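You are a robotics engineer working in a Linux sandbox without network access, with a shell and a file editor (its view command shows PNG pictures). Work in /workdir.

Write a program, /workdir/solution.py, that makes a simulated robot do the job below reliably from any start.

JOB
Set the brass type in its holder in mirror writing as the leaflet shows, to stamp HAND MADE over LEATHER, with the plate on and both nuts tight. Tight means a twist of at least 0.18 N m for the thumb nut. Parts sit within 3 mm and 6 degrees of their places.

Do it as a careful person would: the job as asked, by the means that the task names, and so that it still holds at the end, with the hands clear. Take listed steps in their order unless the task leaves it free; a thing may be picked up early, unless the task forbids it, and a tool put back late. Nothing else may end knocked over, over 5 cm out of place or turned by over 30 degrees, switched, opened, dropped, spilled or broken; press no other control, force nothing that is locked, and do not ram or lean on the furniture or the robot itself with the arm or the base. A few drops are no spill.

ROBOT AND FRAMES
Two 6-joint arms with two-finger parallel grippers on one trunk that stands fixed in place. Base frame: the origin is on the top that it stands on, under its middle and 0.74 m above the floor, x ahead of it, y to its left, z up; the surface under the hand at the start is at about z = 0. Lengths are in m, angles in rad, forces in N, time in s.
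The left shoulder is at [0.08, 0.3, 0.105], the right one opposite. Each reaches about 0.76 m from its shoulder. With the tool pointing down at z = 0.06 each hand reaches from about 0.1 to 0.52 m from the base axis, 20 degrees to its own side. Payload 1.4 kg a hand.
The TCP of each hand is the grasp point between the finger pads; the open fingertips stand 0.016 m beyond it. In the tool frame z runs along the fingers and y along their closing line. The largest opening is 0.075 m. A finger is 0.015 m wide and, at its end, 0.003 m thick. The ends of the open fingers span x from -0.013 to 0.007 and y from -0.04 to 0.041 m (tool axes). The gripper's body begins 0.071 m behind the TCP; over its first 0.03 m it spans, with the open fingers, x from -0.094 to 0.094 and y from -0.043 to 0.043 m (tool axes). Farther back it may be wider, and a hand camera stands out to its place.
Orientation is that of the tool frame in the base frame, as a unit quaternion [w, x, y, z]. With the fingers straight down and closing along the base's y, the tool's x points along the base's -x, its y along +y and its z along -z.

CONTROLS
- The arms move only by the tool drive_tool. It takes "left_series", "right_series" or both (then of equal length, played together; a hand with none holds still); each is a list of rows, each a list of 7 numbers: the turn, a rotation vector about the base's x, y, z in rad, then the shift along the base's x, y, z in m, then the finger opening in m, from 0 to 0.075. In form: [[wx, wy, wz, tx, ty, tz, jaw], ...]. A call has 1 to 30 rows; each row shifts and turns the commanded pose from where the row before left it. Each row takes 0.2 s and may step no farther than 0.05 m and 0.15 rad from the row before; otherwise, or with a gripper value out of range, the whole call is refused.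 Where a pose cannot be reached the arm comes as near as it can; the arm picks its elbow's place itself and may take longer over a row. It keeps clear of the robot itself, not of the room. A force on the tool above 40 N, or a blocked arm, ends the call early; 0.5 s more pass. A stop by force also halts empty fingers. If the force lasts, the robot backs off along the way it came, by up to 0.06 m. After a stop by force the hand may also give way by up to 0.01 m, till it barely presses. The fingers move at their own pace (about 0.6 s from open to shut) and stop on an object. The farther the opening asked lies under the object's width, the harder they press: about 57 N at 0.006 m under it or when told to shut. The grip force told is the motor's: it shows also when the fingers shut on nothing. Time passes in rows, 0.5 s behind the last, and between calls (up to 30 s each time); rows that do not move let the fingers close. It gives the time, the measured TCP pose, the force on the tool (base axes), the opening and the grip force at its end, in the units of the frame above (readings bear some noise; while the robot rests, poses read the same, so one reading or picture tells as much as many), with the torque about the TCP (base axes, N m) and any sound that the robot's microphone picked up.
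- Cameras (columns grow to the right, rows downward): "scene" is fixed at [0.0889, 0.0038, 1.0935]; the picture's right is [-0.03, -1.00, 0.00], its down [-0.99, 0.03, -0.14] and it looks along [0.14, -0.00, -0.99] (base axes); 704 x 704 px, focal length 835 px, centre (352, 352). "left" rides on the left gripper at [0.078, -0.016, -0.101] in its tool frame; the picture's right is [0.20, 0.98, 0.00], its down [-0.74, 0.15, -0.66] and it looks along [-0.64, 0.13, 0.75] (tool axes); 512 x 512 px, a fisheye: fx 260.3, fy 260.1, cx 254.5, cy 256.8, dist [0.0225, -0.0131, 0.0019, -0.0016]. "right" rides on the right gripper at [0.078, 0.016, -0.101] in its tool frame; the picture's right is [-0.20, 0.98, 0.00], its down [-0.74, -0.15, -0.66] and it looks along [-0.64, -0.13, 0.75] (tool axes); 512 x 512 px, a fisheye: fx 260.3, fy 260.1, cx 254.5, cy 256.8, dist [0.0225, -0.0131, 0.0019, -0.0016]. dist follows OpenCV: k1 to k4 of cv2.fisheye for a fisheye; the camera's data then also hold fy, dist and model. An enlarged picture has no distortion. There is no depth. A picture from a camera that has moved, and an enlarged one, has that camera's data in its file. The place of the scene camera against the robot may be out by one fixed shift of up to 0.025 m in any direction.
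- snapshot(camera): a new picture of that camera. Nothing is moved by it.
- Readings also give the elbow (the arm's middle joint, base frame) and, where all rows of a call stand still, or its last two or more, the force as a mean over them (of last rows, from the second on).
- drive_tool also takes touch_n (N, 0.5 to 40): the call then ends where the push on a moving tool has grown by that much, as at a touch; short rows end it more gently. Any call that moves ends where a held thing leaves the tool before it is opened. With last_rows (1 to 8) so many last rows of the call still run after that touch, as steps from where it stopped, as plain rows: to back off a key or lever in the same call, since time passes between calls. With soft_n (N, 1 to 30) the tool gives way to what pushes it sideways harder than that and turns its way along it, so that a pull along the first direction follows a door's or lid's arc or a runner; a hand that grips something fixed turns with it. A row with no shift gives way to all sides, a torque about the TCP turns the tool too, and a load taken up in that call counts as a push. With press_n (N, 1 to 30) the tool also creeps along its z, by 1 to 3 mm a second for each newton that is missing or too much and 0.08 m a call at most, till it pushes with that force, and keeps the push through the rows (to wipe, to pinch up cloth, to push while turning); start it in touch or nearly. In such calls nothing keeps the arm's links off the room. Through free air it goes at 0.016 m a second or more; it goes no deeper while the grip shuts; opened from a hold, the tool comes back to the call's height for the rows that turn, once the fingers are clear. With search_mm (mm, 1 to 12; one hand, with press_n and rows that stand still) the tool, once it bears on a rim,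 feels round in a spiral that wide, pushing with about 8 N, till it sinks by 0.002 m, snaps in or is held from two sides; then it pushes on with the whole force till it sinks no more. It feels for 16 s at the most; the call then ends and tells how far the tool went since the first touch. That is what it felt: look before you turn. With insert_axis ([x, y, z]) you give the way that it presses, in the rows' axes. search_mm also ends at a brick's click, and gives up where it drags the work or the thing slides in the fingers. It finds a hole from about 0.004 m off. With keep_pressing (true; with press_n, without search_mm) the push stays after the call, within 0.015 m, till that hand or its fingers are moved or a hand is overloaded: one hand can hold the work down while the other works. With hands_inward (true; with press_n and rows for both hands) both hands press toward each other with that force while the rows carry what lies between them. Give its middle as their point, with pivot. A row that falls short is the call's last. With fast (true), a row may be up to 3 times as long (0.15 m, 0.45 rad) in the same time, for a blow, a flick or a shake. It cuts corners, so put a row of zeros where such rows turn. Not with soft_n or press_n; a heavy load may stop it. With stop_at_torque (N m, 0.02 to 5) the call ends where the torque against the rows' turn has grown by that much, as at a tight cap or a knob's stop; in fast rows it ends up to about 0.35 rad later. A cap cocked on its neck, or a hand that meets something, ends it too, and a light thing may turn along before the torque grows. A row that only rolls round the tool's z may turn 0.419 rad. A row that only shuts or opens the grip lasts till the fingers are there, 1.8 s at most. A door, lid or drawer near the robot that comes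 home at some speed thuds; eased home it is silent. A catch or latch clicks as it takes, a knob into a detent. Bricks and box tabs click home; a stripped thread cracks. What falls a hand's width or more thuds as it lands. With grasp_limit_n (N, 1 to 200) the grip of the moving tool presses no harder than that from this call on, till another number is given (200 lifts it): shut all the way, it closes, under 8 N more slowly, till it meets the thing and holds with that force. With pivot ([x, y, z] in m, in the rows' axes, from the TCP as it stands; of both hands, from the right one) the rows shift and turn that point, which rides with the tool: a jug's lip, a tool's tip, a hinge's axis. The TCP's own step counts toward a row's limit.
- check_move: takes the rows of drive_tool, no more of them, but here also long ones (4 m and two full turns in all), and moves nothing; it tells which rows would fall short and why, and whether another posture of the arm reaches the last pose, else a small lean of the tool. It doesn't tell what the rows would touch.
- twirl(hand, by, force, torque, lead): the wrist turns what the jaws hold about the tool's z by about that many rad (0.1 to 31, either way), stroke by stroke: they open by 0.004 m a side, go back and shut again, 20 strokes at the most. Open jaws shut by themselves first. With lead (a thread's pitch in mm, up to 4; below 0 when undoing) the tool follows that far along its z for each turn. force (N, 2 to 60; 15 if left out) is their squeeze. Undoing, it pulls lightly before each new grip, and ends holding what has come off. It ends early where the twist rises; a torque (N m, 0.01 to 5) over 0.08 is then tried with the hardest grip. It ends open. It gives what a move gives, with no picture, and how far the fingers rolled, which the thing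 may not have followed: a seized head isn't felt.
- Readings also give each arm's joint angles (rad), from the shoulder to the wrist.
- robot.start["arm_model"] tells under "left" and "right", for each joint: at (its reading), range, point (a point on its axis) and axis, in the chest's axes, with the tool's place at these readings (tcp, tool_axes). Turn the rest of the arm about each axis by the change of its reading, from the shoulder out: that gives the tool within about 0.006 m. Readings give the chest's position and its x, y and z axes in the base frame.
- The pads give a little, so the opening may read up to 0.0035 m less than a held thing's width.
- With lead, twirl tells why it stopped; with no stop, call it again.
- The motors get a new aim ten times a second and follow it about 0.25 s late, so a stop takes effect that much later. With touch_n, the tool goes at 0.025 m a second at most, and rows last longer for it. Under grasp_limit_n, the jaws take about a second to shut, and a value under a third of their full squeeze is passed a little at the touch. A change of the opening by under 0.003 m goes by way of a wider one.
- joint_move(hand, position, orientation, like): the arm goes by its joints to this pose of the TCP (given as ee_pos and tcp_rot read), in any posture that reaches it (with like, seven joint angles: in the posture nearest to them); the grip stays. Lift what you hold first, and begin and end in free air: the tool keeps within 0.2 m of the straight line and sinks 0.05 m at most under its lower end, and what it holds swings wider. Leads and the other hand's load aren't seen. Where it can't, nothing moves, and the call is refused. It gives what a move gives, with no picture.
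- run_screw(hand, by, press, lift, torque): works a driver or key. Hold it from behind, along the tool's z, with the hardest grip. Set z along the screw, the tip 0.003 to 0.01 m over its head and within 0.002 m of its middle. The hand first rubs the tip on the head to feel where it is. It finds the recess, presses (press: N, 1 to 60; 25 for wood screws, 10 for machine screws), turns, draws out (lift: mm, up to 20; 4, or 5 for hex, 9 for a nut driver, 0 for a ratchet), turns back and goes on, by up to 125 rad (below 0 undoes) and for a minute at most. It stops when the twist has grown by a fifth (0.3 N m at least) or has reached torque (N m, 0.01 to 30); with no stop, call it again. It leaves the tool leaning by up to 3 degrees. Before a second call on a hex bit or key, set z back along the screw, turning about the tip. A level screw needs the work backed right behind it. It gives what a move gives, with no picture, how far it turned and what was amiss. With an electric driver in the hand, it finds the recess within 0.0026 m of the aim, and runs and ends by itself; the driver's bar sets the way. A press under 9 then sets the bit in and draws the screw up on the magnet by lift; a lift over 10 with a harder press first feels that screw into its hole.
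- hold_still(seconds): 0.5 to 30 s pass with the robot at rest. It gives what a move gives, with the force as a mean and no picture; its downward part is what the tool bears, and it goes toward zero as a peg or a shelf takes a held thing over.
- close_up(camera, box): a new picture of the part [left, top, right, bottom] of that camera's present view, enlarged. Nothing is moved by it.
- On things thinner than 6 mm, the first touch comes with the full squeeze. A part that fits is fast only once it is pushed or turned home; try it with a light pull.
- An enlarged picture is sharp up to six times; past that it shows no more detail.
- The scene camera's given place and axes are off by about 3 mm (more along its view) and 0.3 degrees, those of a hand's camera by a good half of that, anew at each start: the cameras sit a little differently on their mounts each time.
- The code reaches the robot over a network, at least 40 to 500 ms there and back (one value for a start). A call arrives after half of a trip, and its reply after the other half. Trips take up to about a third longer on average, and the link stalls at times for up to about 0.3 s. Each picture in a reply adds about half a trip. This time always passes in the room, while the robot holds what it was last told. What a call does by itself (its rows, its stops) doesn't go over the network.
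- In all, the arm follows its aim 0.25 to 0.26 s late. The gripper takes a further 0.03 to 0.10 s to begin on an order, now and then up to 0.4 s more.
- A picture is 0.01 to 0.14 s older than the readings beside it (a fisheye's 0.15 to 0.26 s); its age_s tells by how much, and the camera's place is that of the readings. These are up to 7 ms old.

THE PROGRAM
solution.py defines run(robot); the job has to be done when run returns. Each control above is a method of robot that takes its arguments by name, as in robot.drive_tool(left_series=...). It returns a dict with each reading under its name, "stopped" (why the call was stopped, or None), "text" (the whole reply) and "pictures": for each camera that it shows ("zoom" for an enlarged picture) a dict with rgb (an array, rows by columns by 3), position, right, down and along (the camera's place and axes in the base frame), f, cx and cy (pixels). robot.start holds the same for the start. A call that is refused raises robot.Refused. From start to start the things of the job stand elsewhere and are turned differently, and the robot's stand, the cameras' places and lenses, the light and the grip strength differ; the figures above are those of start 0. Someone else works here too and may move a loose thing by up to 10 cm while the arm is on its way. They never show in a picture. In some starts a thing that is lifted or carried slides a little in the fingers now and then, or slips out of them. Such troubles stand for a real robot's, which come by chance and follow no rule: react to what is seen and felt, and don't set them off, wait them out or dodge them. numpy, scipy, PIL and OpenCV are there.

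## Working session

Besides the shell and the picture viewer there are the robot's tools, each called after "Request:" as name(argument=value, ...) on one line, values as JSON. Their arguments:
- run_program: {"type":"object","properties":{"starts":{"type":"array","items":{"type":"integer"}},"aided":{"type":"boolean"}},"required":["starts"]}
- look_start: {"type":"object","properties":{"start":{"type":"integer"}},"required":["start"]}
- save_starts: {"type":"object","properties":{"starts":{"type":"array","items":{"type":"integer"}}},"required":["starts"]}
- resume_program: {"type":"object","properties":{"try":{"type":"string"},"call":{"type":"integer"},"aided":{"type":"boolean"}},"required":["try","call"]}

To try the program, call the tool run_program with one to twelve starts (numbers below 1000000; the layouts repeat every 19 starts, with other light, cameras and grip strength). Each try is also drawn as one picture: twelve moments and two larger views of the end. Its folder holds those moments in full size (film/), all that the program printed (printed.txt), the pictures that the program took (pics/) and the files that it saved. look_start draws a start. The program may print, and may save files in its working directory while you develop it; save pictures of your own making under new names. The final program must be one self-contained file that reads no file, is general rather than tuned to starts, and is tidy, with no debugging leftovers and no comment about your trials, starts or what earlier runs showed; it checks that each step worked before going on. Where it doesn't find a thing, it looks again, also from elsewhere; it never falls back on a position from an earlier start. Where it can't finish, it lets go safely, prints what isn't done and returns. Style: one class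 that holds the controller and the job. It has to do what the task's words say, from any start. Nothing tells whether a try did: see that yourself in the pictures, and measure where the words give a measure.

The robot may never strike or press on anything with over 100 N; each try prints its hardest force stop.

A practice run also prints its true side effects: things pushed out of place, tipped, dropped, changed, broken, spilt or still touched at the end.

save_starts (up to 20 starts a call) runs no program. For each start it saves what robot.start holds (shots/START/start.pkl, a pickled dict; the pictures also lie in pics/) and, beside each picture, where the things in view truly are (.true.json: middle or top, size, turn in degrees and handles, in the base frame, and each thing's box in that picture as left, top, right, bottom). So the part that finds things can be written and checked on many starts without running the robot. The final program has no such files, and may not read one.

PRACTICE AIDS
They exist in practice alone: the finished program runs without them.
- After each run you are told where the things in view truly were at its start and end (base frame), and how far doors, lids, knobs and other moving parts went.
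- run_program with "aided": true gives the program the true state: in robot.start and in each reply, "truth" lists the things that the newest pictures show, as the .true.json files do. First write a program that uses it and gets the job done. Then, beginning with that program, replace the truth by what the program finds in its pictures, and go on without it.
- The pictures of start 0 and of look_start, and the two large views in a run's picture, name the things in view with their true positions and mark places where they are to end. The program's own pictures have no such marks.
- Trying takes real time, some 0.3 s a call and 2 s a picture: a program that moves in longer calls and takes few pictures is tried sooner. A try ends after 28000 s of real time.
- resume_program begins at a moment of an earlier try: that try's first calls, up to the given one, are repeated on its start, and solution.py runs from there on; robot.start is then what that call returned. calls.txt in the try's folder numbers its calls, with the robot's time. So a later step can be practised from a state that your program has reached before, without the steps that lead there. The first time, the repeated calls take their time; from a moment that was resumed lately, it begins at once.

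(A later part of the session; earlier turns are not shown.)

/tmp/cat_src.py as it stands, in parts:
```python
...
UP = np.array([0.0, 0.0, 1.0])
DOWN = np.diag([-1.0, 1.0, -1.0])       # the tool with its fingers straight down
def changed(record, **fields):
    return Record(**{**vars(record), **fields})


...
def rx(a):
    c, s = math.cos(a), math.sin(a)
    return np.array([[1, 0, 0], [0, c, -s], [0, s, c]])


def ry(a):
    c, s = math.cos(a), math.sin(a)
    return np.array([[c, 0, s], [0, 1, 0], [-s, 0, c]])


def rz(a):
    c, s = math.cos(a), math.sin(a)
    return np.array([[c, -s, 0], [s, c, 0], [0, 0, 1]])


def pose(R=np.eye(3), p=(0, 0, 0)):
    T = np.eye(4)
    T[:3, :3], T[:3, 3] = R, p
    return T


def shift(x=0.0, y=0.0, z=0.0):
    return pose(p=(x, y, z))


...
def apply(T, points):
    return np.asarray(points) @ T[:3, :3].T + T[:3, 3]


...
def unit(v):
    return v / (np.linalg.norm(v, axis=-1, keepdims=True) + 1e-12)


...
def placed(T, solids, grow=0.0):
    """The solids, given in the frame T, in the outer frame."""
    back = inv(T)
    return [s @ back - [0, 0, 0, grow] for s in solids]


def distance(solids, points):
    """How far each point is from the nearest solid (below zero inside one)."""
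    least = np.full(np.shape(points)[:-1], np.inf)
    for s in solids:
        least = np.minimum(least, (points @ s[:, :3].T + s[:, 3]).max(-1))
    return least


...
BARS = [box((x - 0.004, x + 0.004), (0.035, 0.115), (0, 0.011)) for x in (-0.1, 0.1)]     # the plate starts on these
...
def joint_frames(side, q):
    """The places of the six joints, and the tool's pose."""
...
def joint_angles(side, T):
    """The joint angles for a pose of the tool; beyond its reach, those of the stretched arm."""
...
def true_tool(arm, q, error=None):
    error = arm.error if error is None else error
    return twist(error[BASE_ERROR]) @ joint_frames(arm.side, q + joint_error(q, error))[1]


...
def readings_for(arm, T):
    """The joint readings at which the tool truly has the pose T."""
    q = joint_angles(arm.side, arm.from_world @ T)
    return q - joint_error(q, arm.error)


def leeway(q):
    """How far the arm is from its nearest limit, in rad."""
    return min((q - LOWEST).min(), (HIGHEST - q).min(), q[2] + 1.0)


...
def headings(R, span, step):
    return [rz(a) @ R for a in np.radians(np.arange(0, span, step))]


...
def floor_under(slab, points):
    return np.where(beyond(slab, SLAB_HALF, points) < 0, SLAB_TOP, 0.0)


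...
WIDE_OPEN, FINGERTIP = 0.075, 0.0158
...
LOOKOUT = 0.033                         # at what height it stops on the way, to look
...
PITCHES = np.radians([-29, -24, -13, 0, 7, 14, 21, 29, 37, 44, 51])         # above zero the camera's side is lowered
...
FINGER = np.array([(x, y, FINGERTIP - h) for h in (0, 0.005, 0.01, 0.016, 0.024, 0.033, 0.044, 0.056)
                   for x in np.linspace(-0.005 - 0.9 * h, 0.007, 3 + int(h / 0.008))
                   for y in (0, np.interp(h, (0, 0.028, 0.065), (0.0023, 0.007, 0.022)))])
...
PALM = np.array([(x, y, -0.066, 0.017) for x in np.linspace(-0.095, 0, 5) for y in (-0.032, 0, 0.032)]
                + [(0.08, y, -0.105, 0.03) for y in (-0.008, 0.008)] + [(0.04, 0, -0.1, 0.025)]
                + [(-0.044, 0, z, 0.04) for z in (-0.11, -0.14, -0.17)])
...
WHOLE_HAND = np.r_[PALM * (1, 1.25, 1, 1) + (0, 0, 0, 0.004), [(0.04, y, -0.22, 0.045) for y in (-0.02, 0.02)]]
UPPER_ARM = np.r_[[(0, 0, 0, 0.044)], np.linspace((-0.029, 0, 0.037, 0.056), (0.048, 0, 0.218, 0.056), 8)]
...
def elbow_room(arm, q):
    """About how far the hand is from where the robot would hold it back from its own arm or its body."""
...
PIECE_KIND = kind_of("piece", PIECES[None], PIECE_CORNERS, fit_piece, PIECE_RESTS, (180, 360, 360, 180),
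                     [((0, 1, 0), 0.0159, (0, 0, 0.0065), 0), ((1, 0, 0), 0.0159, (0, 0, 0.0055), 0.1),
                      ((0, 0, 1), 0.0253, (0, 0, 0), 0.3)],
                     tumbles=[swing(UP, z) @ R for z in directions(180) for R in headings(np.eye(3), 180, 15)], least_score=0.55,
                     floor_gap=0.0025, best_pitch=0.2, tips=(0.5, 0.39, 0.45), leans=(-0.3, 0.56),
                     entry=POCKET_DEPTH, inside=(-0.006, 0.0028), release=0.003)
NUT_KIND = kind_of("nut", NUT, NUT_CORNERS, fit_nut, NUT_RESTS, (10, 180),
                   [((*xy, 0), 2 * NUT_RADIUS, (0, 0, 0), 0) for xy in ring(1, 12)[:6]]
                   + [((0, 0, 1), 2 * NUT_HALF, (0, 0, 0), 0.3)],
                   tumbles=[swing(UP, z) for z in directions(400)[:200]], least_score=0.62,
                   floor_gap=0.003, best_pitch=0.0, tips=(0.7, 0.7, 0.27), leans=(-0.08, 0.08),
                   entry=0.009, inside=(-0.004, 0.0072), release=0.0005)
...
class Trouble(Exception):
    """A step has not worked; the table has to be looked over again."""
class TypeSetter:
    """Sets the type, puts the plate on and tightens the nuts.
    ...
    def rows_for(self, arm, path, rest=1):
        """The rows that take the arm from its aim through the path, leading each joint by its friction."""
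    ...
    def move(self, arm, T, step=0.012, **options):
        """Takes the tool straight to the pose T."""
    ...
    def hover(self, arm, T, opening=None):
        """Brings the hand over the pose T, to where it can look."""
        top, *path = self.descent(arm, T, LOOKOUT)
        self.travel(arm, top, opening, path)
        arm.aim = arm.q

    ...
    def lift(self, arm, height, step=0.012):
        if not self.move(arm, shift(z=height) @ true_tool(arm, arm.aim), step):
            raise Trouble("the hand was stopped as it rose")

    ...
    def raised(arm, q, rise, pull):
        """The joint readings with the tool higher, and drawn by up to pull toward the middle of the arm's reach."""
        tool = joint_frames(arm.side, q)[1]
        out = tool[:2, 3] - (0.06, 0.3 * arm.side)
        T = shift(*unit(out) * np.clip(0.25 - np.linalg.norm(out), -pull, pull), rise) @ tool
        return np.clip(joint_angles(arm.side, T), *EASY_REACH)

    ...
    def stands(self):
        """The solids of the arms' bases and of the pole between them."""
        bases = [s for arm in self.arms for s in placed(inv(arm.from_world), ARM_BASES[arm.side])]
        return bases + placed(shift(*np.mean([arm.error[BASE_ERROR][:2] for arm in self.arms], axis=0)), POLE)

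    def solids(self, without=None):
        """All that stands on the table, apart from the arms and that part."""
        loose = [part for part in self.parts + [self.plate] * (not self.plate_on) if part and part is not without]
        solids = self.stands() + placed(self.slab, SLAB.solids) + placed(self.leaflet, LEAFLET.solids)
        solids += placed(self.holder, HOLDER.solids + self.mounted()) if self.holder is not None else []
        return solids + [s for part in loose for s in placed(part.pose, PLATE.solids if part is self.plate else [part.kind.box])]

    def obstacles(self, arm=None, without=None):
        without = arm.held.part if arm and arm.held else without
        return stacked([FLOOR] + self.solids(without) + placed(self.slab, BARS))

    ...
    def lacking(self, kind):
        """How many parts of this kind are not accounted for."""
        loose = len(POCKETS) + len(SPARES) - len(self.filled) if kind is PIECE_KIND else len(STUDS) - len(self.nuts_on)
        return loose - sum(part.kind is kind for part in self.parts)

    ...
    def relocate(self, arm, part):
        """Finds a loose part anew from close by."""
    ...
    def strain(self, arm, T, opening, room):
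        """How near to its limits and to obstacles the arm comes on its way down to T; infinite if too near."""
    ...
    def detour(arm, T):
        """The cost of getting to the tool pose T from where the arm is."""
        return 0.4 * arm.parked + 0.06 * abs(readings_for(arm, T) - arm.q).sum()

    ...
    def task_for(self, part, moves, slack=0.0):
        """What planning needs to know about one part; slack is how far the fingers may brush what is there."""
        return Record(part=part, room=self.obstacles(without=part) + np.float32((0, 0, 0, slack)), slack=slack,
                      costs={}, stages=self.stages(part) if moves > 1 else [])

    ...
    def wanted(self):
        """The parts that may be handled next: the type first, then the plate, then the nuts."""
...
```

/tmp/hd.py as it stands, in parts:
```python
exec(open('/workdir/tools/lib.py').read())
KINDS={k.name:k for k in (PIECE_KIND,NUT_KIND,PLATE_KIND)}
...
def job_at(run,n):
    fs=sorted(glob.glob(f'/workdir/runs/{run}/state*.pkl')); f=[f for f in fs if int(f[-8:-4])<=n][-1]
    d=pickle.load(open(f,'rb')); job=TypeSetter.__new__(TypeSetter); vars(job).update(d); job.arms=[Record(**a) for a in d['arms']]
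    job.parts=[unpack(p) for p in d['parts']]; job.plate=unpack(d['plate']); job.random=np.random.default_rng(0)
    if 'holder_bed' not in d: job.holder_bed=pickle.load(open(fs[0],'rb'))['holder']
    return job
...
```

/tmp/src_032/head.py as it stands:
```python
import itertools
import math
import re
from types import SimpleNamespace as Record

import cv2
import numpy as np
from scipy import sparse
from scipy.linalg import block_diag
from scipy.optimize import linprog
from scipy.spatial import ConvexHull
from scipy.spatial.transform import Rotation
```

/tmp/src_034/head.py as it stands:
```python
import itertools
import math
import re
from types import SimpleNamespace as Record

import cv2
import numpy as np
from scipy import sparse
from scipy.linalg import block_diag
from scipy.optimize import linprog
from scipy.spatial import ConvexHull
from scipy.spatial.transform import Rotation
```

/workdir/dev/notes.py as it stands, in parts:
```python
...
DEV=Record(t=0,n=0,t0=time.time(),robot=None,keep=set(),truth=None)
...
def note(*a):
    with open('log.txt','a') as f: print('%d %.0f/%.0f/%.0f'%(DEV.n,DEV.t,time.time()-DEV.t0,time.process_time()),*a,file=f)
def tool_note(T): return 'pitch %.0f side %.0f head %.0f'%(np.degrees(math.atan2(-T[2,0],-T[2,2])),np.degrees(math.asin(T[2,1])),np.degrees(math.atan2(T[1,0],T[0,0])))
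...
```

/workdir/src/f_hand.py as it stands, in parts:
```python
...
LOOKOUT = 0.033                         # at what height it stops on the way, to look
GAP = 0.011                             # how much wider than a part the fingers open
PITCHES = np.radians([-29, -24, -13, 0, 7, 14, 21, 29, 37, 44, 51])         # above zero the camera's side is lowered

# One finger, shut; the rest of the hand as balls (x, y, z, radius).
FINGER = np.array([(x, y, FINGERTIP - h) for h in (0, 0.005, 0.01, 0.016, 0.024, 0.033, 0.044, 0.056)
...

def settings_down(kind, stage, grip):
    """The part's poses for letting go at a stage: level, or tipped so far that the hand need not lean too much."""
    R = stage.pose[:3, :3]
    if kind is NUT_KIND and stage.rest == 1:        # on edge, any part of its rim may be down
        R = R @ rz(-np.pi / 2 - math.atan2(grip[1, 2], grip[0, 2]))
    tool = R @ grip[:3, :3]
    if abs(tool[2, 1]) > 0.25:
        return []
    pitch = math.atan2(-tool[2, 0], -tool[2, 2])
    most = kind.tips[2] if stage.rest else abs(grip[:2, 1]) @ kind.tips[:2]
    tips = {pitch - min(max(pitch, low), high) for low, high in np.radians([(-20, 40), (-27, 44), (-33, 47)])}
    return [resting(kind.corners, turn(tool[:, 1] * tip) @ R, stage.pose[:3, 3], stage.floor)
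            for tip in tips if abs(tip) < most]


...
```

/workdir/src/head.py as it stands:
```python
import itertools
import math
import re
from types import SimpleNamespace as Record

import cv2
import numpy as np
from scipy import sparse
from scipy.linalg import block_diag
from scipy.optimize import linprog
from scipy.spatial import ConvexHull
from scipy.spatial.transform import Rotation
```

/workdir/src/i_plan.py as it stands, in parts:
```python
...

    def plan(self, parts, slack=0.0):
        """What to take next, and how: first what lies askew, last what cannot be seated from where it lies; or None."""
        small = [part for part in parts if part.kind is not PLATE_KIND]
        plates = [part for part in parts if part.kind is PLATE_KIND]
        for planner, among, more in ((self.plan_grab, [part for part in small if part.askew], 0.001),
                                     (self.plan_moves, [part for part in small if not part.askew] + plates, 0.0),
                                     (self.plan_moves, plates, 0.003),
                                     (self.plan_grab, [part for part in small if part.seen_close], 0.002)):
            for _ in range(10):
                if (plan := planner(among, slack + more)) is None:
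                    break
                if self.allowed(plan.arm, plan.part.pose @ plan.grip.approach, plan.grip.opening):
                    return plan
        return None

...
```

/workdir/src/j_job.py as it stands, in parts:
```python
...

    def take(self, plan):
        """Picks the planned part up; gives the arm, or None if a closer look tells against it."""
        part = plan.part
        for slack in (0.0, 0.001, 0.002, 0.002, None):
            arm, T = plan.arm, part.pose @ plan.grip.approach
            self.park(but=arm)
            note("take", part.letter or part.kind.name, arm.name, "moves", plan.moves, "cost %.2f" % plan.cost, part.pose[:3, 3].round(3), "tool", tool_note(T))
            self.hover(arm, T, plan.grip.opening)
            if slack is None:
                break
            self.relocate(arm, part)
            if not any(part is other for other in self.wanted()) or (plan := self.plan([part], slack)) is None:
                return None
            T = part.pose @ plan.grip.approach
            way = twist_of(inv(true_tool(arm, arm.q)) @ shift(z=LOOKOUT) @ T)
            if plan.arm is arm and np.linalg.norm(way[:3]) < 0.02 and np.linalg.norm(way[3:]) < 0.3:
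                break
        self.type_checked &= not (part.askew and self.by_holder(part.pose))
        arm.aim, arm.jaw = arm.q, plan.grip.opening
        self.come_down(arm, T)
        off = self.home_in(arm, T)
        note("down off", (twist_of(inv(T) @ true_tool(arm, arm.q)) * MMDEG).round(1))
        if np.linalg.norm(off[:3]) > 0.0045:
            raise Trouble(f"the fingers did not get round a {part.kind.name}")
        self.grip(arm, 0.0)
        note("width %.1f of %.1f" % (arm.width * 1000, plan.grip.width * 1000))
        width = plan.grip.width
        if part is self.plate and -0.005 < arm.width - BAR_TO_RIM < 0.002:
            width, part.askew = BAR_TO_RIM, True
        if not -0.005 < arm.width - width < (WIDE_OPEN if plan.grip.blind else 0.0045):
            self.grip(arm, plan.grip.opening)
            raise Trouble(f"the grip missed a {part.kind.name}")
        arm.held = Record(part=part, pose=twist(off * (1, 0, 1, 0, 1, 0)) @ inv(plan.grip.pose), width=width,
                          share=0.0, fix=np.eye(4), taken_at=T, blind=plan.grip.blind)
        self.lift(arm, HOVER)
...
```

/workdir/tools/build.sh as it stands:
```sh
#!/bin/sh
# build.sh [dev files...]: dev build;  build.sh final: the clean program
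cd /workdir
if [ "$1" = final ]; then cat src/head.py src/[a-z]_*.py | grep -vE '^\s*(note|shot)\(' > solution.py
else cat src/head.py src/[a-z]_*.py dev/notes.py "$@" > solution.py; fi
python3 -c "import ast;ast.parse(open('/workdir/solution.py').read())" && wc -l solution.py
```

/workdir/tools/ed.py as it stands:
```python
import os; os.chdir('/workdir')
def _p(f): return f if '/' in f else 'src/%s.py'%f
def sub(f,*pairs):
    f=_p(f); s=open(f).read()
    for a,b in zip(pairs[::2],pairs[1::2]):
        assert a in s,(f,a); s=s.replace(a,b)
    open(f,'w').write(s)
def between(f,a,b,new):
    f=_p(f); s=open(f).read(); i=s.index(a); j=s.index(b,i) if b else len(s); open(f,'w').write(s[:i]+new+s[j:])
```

View /tmp/o.jpg

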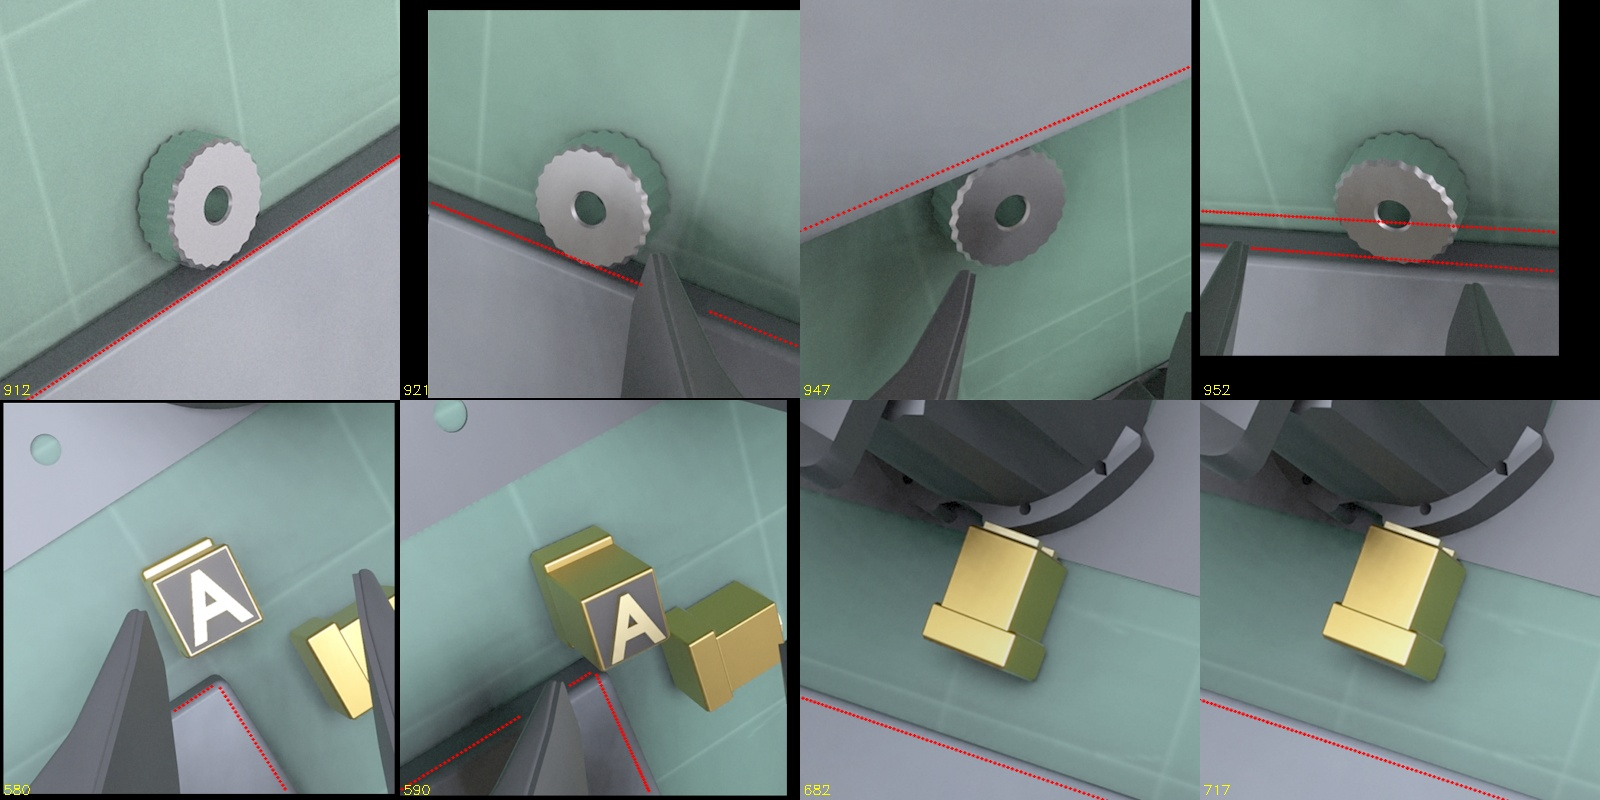

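```bash
cd /workdir; cat > /tmp/e5.py <<'EOF'
import sys; sys.path.insert(0,'/workdir/tools')
from ed import *
sub('f_hand','''def settings_down(''','''def nudges_on(part, push):
    """The tool's poses, in the part's frame, from which the shut fingers can give it that push."""
    corners, way, nudges = part.kind.corners @ part.pose[:3, :3].T, unit(push), []
    across, to_part = np.cross(UP, way), pose(part.pose[:3, :3].T)
    for heading, lean, pitch in itertools.product(headings(np.eye(3), 360, 20), np.arange(-3, 4) * 0.28, PITCHES[1::2]):
        tool = heading @ rx(lean) @ ry(-pitch) @ DOWN
        fingers = np.r_[FINGER, FINGER * (1, -1, 1)] @ tool.T
        height = corners[:, 2].min() + 0.003 - fingers[:, 2].min()
        low = fingers[fingers[:, 2] + height < corners[:, 2].max()]
        front = low[low @ way > (low @ way).max() - 0.002]
        behind = (corners @ way).min() - (front @ way).max() - RUN_UP
        cost = abs(lean) + 0.5 * pitch ** 2 + 100 * (front[:, 2].mean() - low[:, 2].min()) - 40 * np.ptp(front @ across)
        for aside in (0, 0.004, -0.004):
            T = to_part @ pose(tool, behind * way + (aside - (front @ across).mean()) * across + height * UP)
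            nudges.append(Record(approach=T, opening=0.0, push=push + RUN_UP * way, cost=1 + cost + 80 * abs(aside)))
    return nudges


def settings_down(''','''GAP = 0.011                             # how much wider than a part the fingers open
''','''GAP = 0.011                             # how much wider than a part the fingers open
RUN_UP = 0.006                          # how far behind a part they come down to push it
PEEP = 0.03                             # how far they open to let the camera see past them
''')
sub('i_plan','''    def plan(self, parts, slack=0.0):''','''    def ways_out(self, part):
        """The few pushes that bring a part best away from the robot and from other things, as (gain, push)."""
        floor = floor_under(self.slab, part.pose[:3, 3])
        foot = np.r_[part.pose[:2, 3], floor + 0.004]
        things = [s for s in self.solids(part) + placed(self.slab, BARS) if distance([s], foot - 0.008 * UP * bool(floor)) > 0]
        pushes = []
        for R in headings(self.slab[:3, :3], 360, 22.5):
            places = foot + np.outer(np.arange(0, 0.055, 0.005), R[:, 0])
            free = distance(things, places)
            passable = np.cumprod((free > min(free[0], 0.016) - 0.001) & (floor_under(self.slab, places) >= floor))
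            worth = passable * (np.minimum(free, 0.035) + np.minimum(distance(self.stands(), places), 0.12))
            pushes.append((worth.max() - worth[0], places[worth.argmax()] - foot))
        return sorted((push for push in pushes if push[0] > 0.006), key=lambda push: -push[0])[:5]

    def plan_nudge(self, parts, slack):
        """The best way of pushing one of the parts toward the open; or None."""
        best = Record(cost=np.inf)
        for part in parts:
            before, after = self.obstacles() + np.float32((0, 0, 0, slack)), self.task_for(part, 1, slack).room
            for gain, push in self.ways_out(part):
                for grip, arm in itertools.product(sorted(nudges_on(part, push), key=lambda grip: grip.cost), self.arms):
                    T, cost = part.pose @ grip.approach, grip.cost + 40 * (0.06 - gain)
                    for share, room in ((0, before), (0.5, after), (1, after)):
                        if cost < best.cost:
                            cost += self.strain(arm, shift(*share * grip.push) @ T, 0.0, room) / 2
                    if cost < best.cost and (cost := cost + self.detour(arm, T)) < best.cost:
                        best = Record(cost=cost, part=part, arm=arm, grip=grip, moves=0)
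        return best if best.cost < np.inf else None

    def plan(self, parts, slack=0.0):''','''(self.plan_grab, [part for part in small if part.seen_close], 0.002)):''','''(self.plan_grab, [part for part in small if part.seen_close], 0.002),
                                     (self.plan_nudge, [part for part in small if part.seen_close and not part.askew], 0.001)):''',
'''first what lies askew, last what cannot be seated from where it lies; or None."""''','''first what lies askew, last what can only be grabbed or pushed; or None."""''')
sub('j_job','''    def take(self, plan):
        """Picks the planned part up; gives the arm, or None if a closer look tells against it."""''','''    def nudge(self, arm, part, push):
        """Pushes a part along with the shut fingers, and finds it again."""
        start, way = true_tool(arm, arm.q), unit(push)
        self.move(arm, shift(*push) @ true_tool(arm, arm.aim), step=0.004, touch_n=15)
        part.pose = shift(*way * max(0.0, (true_tool(arm, arm.q) - start)[:3, 3] @ way - RUN_UP)) @ part.pose
        note("nudged", push.round(3), (true_tool(arm, arm.q) - start)[:3, 3].round(3))
        self.move(arm, shift(*-RUN_UP * way) @ true_tool(arm, arm.aim), step=0.003)
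        self.lift(arm, LOOKOUT)
        self.grip(arm, PEEP)
        self.relocate(arm, part)

    def take(self, plan):
        """Picks the planned part up; gives the arm, or None if it was only pushed or a closer look tells against it."""''',
'self.hover(arm, T, plan.grip.opening)','self.hover(arm, T, plan.grip.opening or PEEP)',
'''            raise Trouble(f"the fingers did not get round a {part.kind.name}")
''','''            raise Trouble(f"the fingers did not get round a {part.kind.name}")
        if not plan.grip.opening:
            return self.nudge(arm, part, plan.grip.push)
''')
EOF
python3 /tmp/e5.py; cat > /tmp/f3.py <<'EOF'
exec(open('/tmp/hd.py').read().split("if __name__")[0])
for run,n in (('034_start210',960),('034_start223',750)):
  job=job_at(run,n); job.unrest=0
  for part in job.wanted():
    print(part.letter,part.kind.name,part.pose[:3,3],[(round(g,3),p.round(3)) for g,p in job.ways_out(part)])
    t=time.time(); p=job.plan_nudge([part],0.001)
    if p: T=part.pose@p.grip.approach; q=readings_for(p.arm,T); print('  ',p.arm.name,'cost %.2f'%p.cost,tool_note(T),apply(T,(0,0,FINGERTIP)),p.grip.push,'own %.3f'%elbow_room(p.arm,q),q.round(2),'%.1fs'%(time.time()-t))
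    else: print('  none %.1fs'%(time.time()-t))
EOF
python3 /tmp/f3.py
```

```text
None nut [0.1862 0.3262 0.0052] [(np.float64(0.019), array([ 0.  ,  0.05, -0.  ])), (np.float64(0.019), array([-0.019,  0.046, -0.   ])), (np.float64(0.011), array([-0.028,  0.028, -0.   ]))]
   left cost 4.52 pitch -0 side 32 head -100 [0.1819 0.2981 0.0042] [ 0.0001  0.056  -0.    ] own 0.037 [ 0.19  0.08  0.79 -0.38  0.15  1.34] 1.9s
A piece [0.1212 0.2556 0.0126] [(np.float64(0.057), array([-0.019, -0.046,  0.   ])), (np.float64(0.055), array([ 0.  , -0.05,  0.  ])), (np.float64(0.052), array([0.046, 0.019, 0.   ])), (np.float64(0.045), array([0.035, 0.035, 0.   ])), (np.float64(0.028), array([ 0.012, -0.028,  0.   ]))]
   right cost 5.12 pitch 0 side -48 head 20 [0.101  0.24   0.0047] [0.0395 0.0397 0.    ] own 0.003 [ 1.49  0.53  0.36 -1.73  0.35  1.86] 1.9s
None piece [ 0.1164 -0.2957  0.0078] [(np.float64(0.057), array([-0.  ,  0.05,  0.  ])), (np.float64(0.043), array([-0.019,  0.046,  0.   ])), (np.float64(0.042), array([0.019, 0.046, 0.   ])), (np.float64(0.033), array([ 0.019, -0.046,  0.   ])), (np.float64(0.033), array([0.025, 0.025, 0.   ]))]
  none 1.7s
```

```bash
cd /workdir; cat > dev/hard.py <<'EOF'
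DEV.keep={'held','rel','nut','plate','sweep','loosened'}
PATIENCE=12
_wanted=TypeSetter.wanted; DEV.mode=None
def near_base(s,p): return distance(s.stands(),np.r_[p.pose[:2,3],0.01])
def probe(s):
    arm=s.arms[1]
    for r in (0.04,0.05,0.06,0.075):
        c=[]
        for head,side,pitch in itertools.product(range(0,360,20),(-55,-45,-30,0,30,45,55),(-29,-10,10,30)):
            R=rz(np.radians(head))@rx(np.radians(side))@DOWN@ry(-np.radians(pitch)); T=pose(R,np.array([0.06+r,-0.3,0.005])-R@(0,0,FINGERTIP))
            q=joint_angles(arm.side,T)
            if leeway(q)>0.07 and (apply(T,PALM[:,:3])[:,2]-PALM[:,3]).min()>0.002:
                places,tool=joint_frames(arm.side,q); hand=apply(tool,WHOLE_HAND[:,:3]); up=apply(pose(rz(q[0])@ry(q[1]),places[1]),UPPER_ARM[:,:3])
                c.append((min((np.linalg.norm(hand[:,None]-up,axis=2)-UPPER_ARM[:,3]).min(1)-WHOLE_HAND[:,3]),head,side,pitch,q))
        c.sort(key=lambda x:-x[0])
        for own,head,side,pitch,q in c[:12:2]:
            out=s.raised(arm,q,0.03,0.1); path=[*np.linspace(arm.q,out,12),*np.linspace(out,q,12)[1:]]
            rows=s.rows_for(changed(arm,aim=arm.q,jaw=0.0),path,rest=0); t=s.robot.check_move(right_series=rows)['text']
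            note('probe',r,head,side,pitch,'%.3f'%own,q.round(2),t.replace('\n',' ')[:260])
def wanted(s):
    if DEV.mode is None and s.parts:
        DEV.mode='cramped' if any(p.kind is PIECE_KIND and near_base(s,p)<0.03 for p in s.parts) else 'nuts'
        note('MODE',DEV.mode)
        if DEV.mode=='cramped': probe(s)
        else: PIECE_KIND.inside=(-0.006,-0.0055)
    if DEV.mode=='cramped':
        for p in s.parts:
            if p.kind is PIECE_KIND and near_base(s,p)<0.06: p.hard=True
        return [p for p in s.parts if getattr(p,'hard',0)]
    if len(s.filled)<1: return [p for p in _wanted(s) if p.letter in('M','T','L','R')]
    return [p for p in s.parts if p.kind is NUT_KIND] if s.plate_on else [s.plate]*bool(s.plate)
TypeSetter.wanted=wanted
TypeSetter.undone=lambda s:['x']*(sum(s.nuts_on.values())<2 and not (DEV.mode=='cramped' and not wanted(s)))
TypeSetter.proofread=lambda s:None
TypeSetter.missing=lambda s:[NUT_KIND]*(s.lacking(NUT_KIND)>0)
_att=TypeSetter.attempt
def attempt(s,*a):
    if time.time()-DEV.t0>1150: raise RuntimeError('wall clock')
    return _att(s,*a)
TypeSetter.attempt=attempt
EOF
sh tools/build.sh dev/hard.py
```

```text
2776 solution.py
```

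Request:
run_program(starts=[210,223,216,209])

```text
start 210: the program ran to its end; ended at 698 s after 228 calls; force stops 0; side effects: none; picture: runs/035_start210/film.png
truly, at the start (base frame, m): type holder middle [0.255, 0.055, 0.027], turned -90.0 degrees; letter h type middle [0.356, -0.11, 0.025], turned 149.0 degrees; letter a type middle [0.355, -0.277, 0.025], turned 28.0 degrees; letter n type middle [0.47, 0.367, 0.008], turned 13.0 degrees; letter d type middle [0.262, 0.229, 0.025], turned 63.0 degrees; letter m type middle [0.313, 0.441, 0.013], turned 59.0 degrees; letter a type middle [0.39, 0.308, 0.025], turned -96.0 degrees; letter d type middle [0.378, 0.439, 0.009], turned 38.0 degrees; letter e type middle [0.152, 0.095, 0.009], turned 75.0 degrees; diamond type middle [0.456, 0.184, 0.013], turned -78.0 degrees; letter l type middle [0.447, -0.098, 0.013], turned -153.0 degrees; letter e type middle [0.16, 0.007, 0.008], turned -162.0 degrees; letter a type middle [0.221, -0.189, 0.025], turned -168.0 degrees; letter t type middle [0.212, -0.222, 0.025], turned -99.0 degrees; letter h type middle [0.159, -0.051, 0.008], turned 145.0 degrees; letter e type middle [0.463, -0.24, 0.013], turned -153.0 degrees
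truly, at the end (base frame, m): type holder middle [0.255, 0.055, 0.027], turned -90.0 degrees; letter h type middle [0.356, -0.11, 0.025], turned 149.0 degrees; letter a type middle [0.355, -0.277, 0.025], turned 28.0 degrees; letter n type middle [0.47, 0.367, 0.008], turned 13.0 degrees; letter d type middle [0.262, 0.229, 0.025], turned 63.0 degrees; letter m type middle [0.313, 0.441, 0.013], turned 59.0 degrees; letter a type middle [0.39, 0.308, 0.025], turned -96.0 degrees; letter d type middle [0.378, 0.439, 0.009], turned 38.0 degrees; letter e type middle [0.152, 0.095, 0.009], turned 75.0 degrees; diamond type middle [0.456, 0.184, 0.013], turned -78.0 degrees; letter l type middle [0.238, -0.002, 0.033], turned -90.0 degrees; letter e type middle [0.16, 0.007, 0.008], turned -162.0 degrees; letter a type middle [0.221, -0.189, 0.025], turned -168.0 degrees; letter t type middle [0.212, -0.222, 0.025], turned -99.0 degrees; letter h type middle [0.159, -0.051, 0.008], turned 145.0 degrees; letter e type middle [0.463, -0.24, 0.013], turned -153.0 degrees
CRASH Traceback (most recent call last):
  File "solution.py", line 2715, in run
    try: main(job)
         ~~~~^^^^^
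  File "solution.py", line 2719, in main
    job.run()
    ~~~~~~~^^
  File "solution.py", line 2673, in run
    in_order = self.attempt(self.step) if in_order else self.attempt(self.recover, self.survey)
               ~~~~~~~~~~~~^^^^^^^^^^^
  File "solution.py", line 2774, in attempt
    if time.time()-DEV.t0>1150: raise RuntimeError('wall clock')
                                ^^^^^^^^^^^^^^^^^^^^^^^^^^^^^^^^
RuntimeError: wall clock

start 223: the program ran to its end; ended at 690 s after 223 calls; force stops 0; side effects: none; picture: runs/035_start223/film.png
truly, at the start (base frame, m): type holder middle [0.205, -0.095, 0.027], turned -90.0 degrees; letter h type middle [0.107, -0.287, 0.008], turned 176.0 degrees; letter a type middle [0.381, -0.382, 0.025], turned -62.0 degrees; letter n type middle [0.261, -0.079, 0.025], turned -176.0 degrees; letter d type middle [0.307, 0.275, 0.013], turned -96.0 degrees; letter m type middle [0.331, 0.148, 0.025], turned 100.0 degrees; letter a type middle [0.12, 0.259, 0.013], turned 85.0 degrees; letter d type middle [0.147, 0.284, 0.008], turned -136.0 degrees; letter e type middle [0.204, 0.119, 0.025], turned 73.0 degrees; diamond type middle [0.338, 0.188, 0.025], turned 60.0 degrees; letter l type middle [0.312, -0.444, 0.025], turned -44.0 degrees; letter e type middle [0.086, -0.162, 0.013], turned 28.0 degrees; letter a type middle [0.403, -0.205, 0.013], turned 23.0 degrees; letter t type middle [0.401, -0.139, 0.009], turned -111.0 degrees; letter h type middle [0.112, -0.415, 0.013], turned 37.0 degrees; letter e type middle [0.399, -0.331, 0.013], turned 51.0 degrees
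truly, at the end (base frame, m): type holder middle [0.205, -0.095, 0.027], turned -90.0 degrees; letter h type middle [0.107, -0.287, 0.008], turned 176.0 degrees; letter a type middle [0.381, -0.382, 0.025], turned -62.0 degrees; letter n type middle [0.261, -0.079, 0.025], turned -176.0 degrees; letter d type middle [0.307, 0.275, 0.013], turned -96.0 degrees; letter m type middle [0.331, 0.148, 0.025], turned 100.0 degrees; letter a type middle [0.12, 0.259, 0.013], turned 85.0 degrees; letter d type middle [0.222, -0.038, 0.033], turned -90.0 degrees; letter e type middle [0.204, 0.119, 0.025], turned 73.0 degrees; diamond type middle [0.338, 0.188, 0.025], turned 60.0 degrees; letter l type middle [0.312, -0.444, 0.025], turned -44.0 degrees; letter e type middle [0.086, -0.162, 0.013], turned 28.0 degrees; letter a type middle [0.403, -0.205, 0.013], turned 23.0 degrees; letter t type middle [0.401, -0.139, 0.009], turned -111.0 degrees; letter h type middle [0.112, -0.415, 0.013], turned 37.0 degrees; letter e type middle [0.399, -0.331, 0.013], turned 51.0 degrees
The type is set, the plate is on and both nuts are tight.

start 216: the program ran to its end; ended at 765 s after 353 calls; force stops 0; side effects: none; picture: runs/035_start216/film.png
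truly, at the start (base frame, m): type holder middle [0.218, -0.051, 0.025], turned 71.0 degrees; letter h type middle [0.221, -0.23, 0.013], turned -147.0 degrees; letter a type middle [0.518, -0.114, 0.008], turned 37.0 degrees; letter n type middle [0.332, 0.134, 0.025], turned 180.0 degrees; letter d type middle [0.246, 0.347, 0.025], turned 66.0 degrees; letter m type middle [0.519, 0.255, 0.013], turned 123.0 degrees; letter a type middle [0.364, 0.351, 0.025], turned 177.0 degrees; letter d type middle [0.365, 0.136, 0.025], turned -85.0 degrees; letter e type middle [0.357, 0.269, 0.025], turned 97.0 degrees; diamond type middle [0.217, 0.297, 0.013], turned 27.0 degrees; letter l type middle [0.279, -0.268, 0.025], turned -14.0 degrees; letter e type middle [0.433, -0.236, 0.025], turned -62.0 degrees; letter a type middle [0.394, -0.326, 0.025], turned -41.0 degrees; letter t type middle [0.38, 0.07, 0.025], turned 65.0 degrees; letter h type middle [0.185, -0.296, 0.013], turned 42.0 degrees; letter e type middle [0.198, -0.275, 0.009], turned 75.0 degrees
truly, at the end (base frame, m): type holder middle [0.205, -0.066, 0.024], turned 70.0 degrees; letter h type middle [0.221, -0.23, 0.013], turned -147.0 degrees; letter a type middle [0.518, -0.114, 0.008], turned 37.0 degrees; letter n type middle [0.332, 0.134, 0.025], turned 180.0 degrees; letter d type middle [0.246, 0.347, 0.025], turned 66.0 degrees; letter m type middle [0.519, 0.255, 0.013], turned 123.0 degrees; letter a type middle [0.364, 0.351, 0.025], turned 177.0 degrees; letter d type middle [0.365, 0.136, 0.025], turned -85.0 degrees; letter e type middle [0.357, 0.269, 0.025], turned 97.0 degrees; diamond type middle [0.217, 0.297, 0.013], turned 27.0 degrees; letter l type middle [0.279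, -0.268, 0.025], turned -14.0 degrees; letter e type middle [0.433, -0.236, 0.025], turned -62.0 degrees; letter a type middle [0.394, -0.326, 0.025], turned -41.0 degrees; letter t type middle [0.22, -0.071, 0.031], turned 70.0 degrees; letter h type middle [0.185, -0.296, 0.013], turned 42.0 degrees; letter e type middle [0.198, -0.275, 0.009], turned 75.0 degrees
CRASH Traceback (most recent call last):
  File "solution.py", line 2715, in run
    try: main(job)
         ~~~~^^^^^
  File "solution.py", line 2719, in main
    job.run()
    ~~~~~~~^^
  File "solution.py", line 2673, in run
    in_order = self.attempt(self.step) if in_order else self.attempt(self.recover, self.survey)
               ~~~~~~~~~~~~^^^^^^^^^^^
  File "solution.py", line 2774, in attempt
    if time.time()-DEV.t0>1150: raise RuntimeError('wall clock')
                                ^^^^^^^^^^^^^^^^^^^^^^^^^^^^^^^^
RuntimeError: wall clock

start 209: the program ran to its end; ended at 699 s after 305 calls; force stops 0; side effects: none; picture: runs/035_start209/film.png
truly, at the start (base frame, m): type holder middle [0.305, -0.095, 0.027], turned -90.0 degrees; letter h type middle [0.206, -0.302, 0.009], turned -84.0 degrees; letter a type middle [0.423, -0.41, 0.025], turned 125.0 degrees; letter n type middle [0.219, -0.185, 0.013], turned -98.0 degrees; letter d type middle [0.189, 0.197, 0.013], turned 55.0 degrees; letter m type middle [0.208, -0.219, 0.013], turned -113.0 degrees; letter a type middle [0.375, 0.244, 0.025], turned 95.0 degrees; letter d type middle [0.293, 0.236, 0.025], turned 101.0 degrees; letter e type middle [0.372, 0.019, 0.025], turned -70.0 degrees; letter l type middle [0.518, -0.022, 0.008], turned -137.0 degrees; letter e type middle [0.2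, -0.34, 0.013], turned -3.0 degrees; letter a type middle [0.183, 0.001, 0.013], turned -1.0 degrees; letter t type middle [0.369, -0.03, 0.025], turned -155.0 degrees; letter h type middle [0.513, -0.407, 0.008], turned -61.0 degrees; letter e type middle [0.373, -0.071, 0.025], turned -125.0 degrees; letter r type middle [0.498, 0.142, 0.013], turned -67.0 degrees
truly, at the end (base frame, m): type holder middle [0.305, -0.095, 0.027], turned -90.0 degrees; letter h type middle [0.206, -0.302, 0.009], turned -84.0 degrees; letter a type middle [0.423, -0.41, 0.025], turned 125.0 degrees; letter n type middle [0.219, -0.185, 0.013], turned -98.0 degrees; letter d type middle [0.189, 0.197, 0.013], turned 55.0 degrees; letter m type middle [0.208, -0.219, 0.013], turned -113.0 degrees; letter a type middle [0.375, 0.244, 0.025], turned 95.0 degrees; letter d type middle [0.293, 0.236, 0.025], turned 101.0 degrees; letter e type middle [0.372, 0.019, 0.025], turned -70.0 degrees; diamond type middle [0.502, 0.209, 0.013], turned 98.0 degrees; letter l type middle [0.518, -0.022, 0.008], turned -137.0 degrees; letter e type middle [0.2, -0.34, 0.013], turned -3.0 degrees; letter a type middle [0.183, 0.001, 0.013], turned -1.0 degrees; letter t type middle [0.288, -0.096, 0.033], turned -91.0 degrees; letter h type middle [0.513, -0.407, 0.008], turned -61.0 degrees; letter e type middle [0.373, -0.071, 0.025], turned -125.0 degrees
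CRASH Traceback (most recent call last):
  File "solution.py", line 2715, in run
    try: main(job)
         ~~~~^^^^^
  File "solution.py", line 2719, in main
    job.run()
    ~~~~~~~^^
  File "solution.py", line 2677, in run
    if not self.attempt(self.recover, self.park):
           ~~~~~~~~~~~~^^^^^^^^^^^^^^^^^^^^^^^^^
  File "solution.py", line 2774, in attempt
    if time.time()-DEV.t0>1150: raise RuntimeError('wall clock')
                                ^^^^^^^^^^^^^^^^^^^^^^^^^^^^^^^^
RuntimeError: wall clock
```

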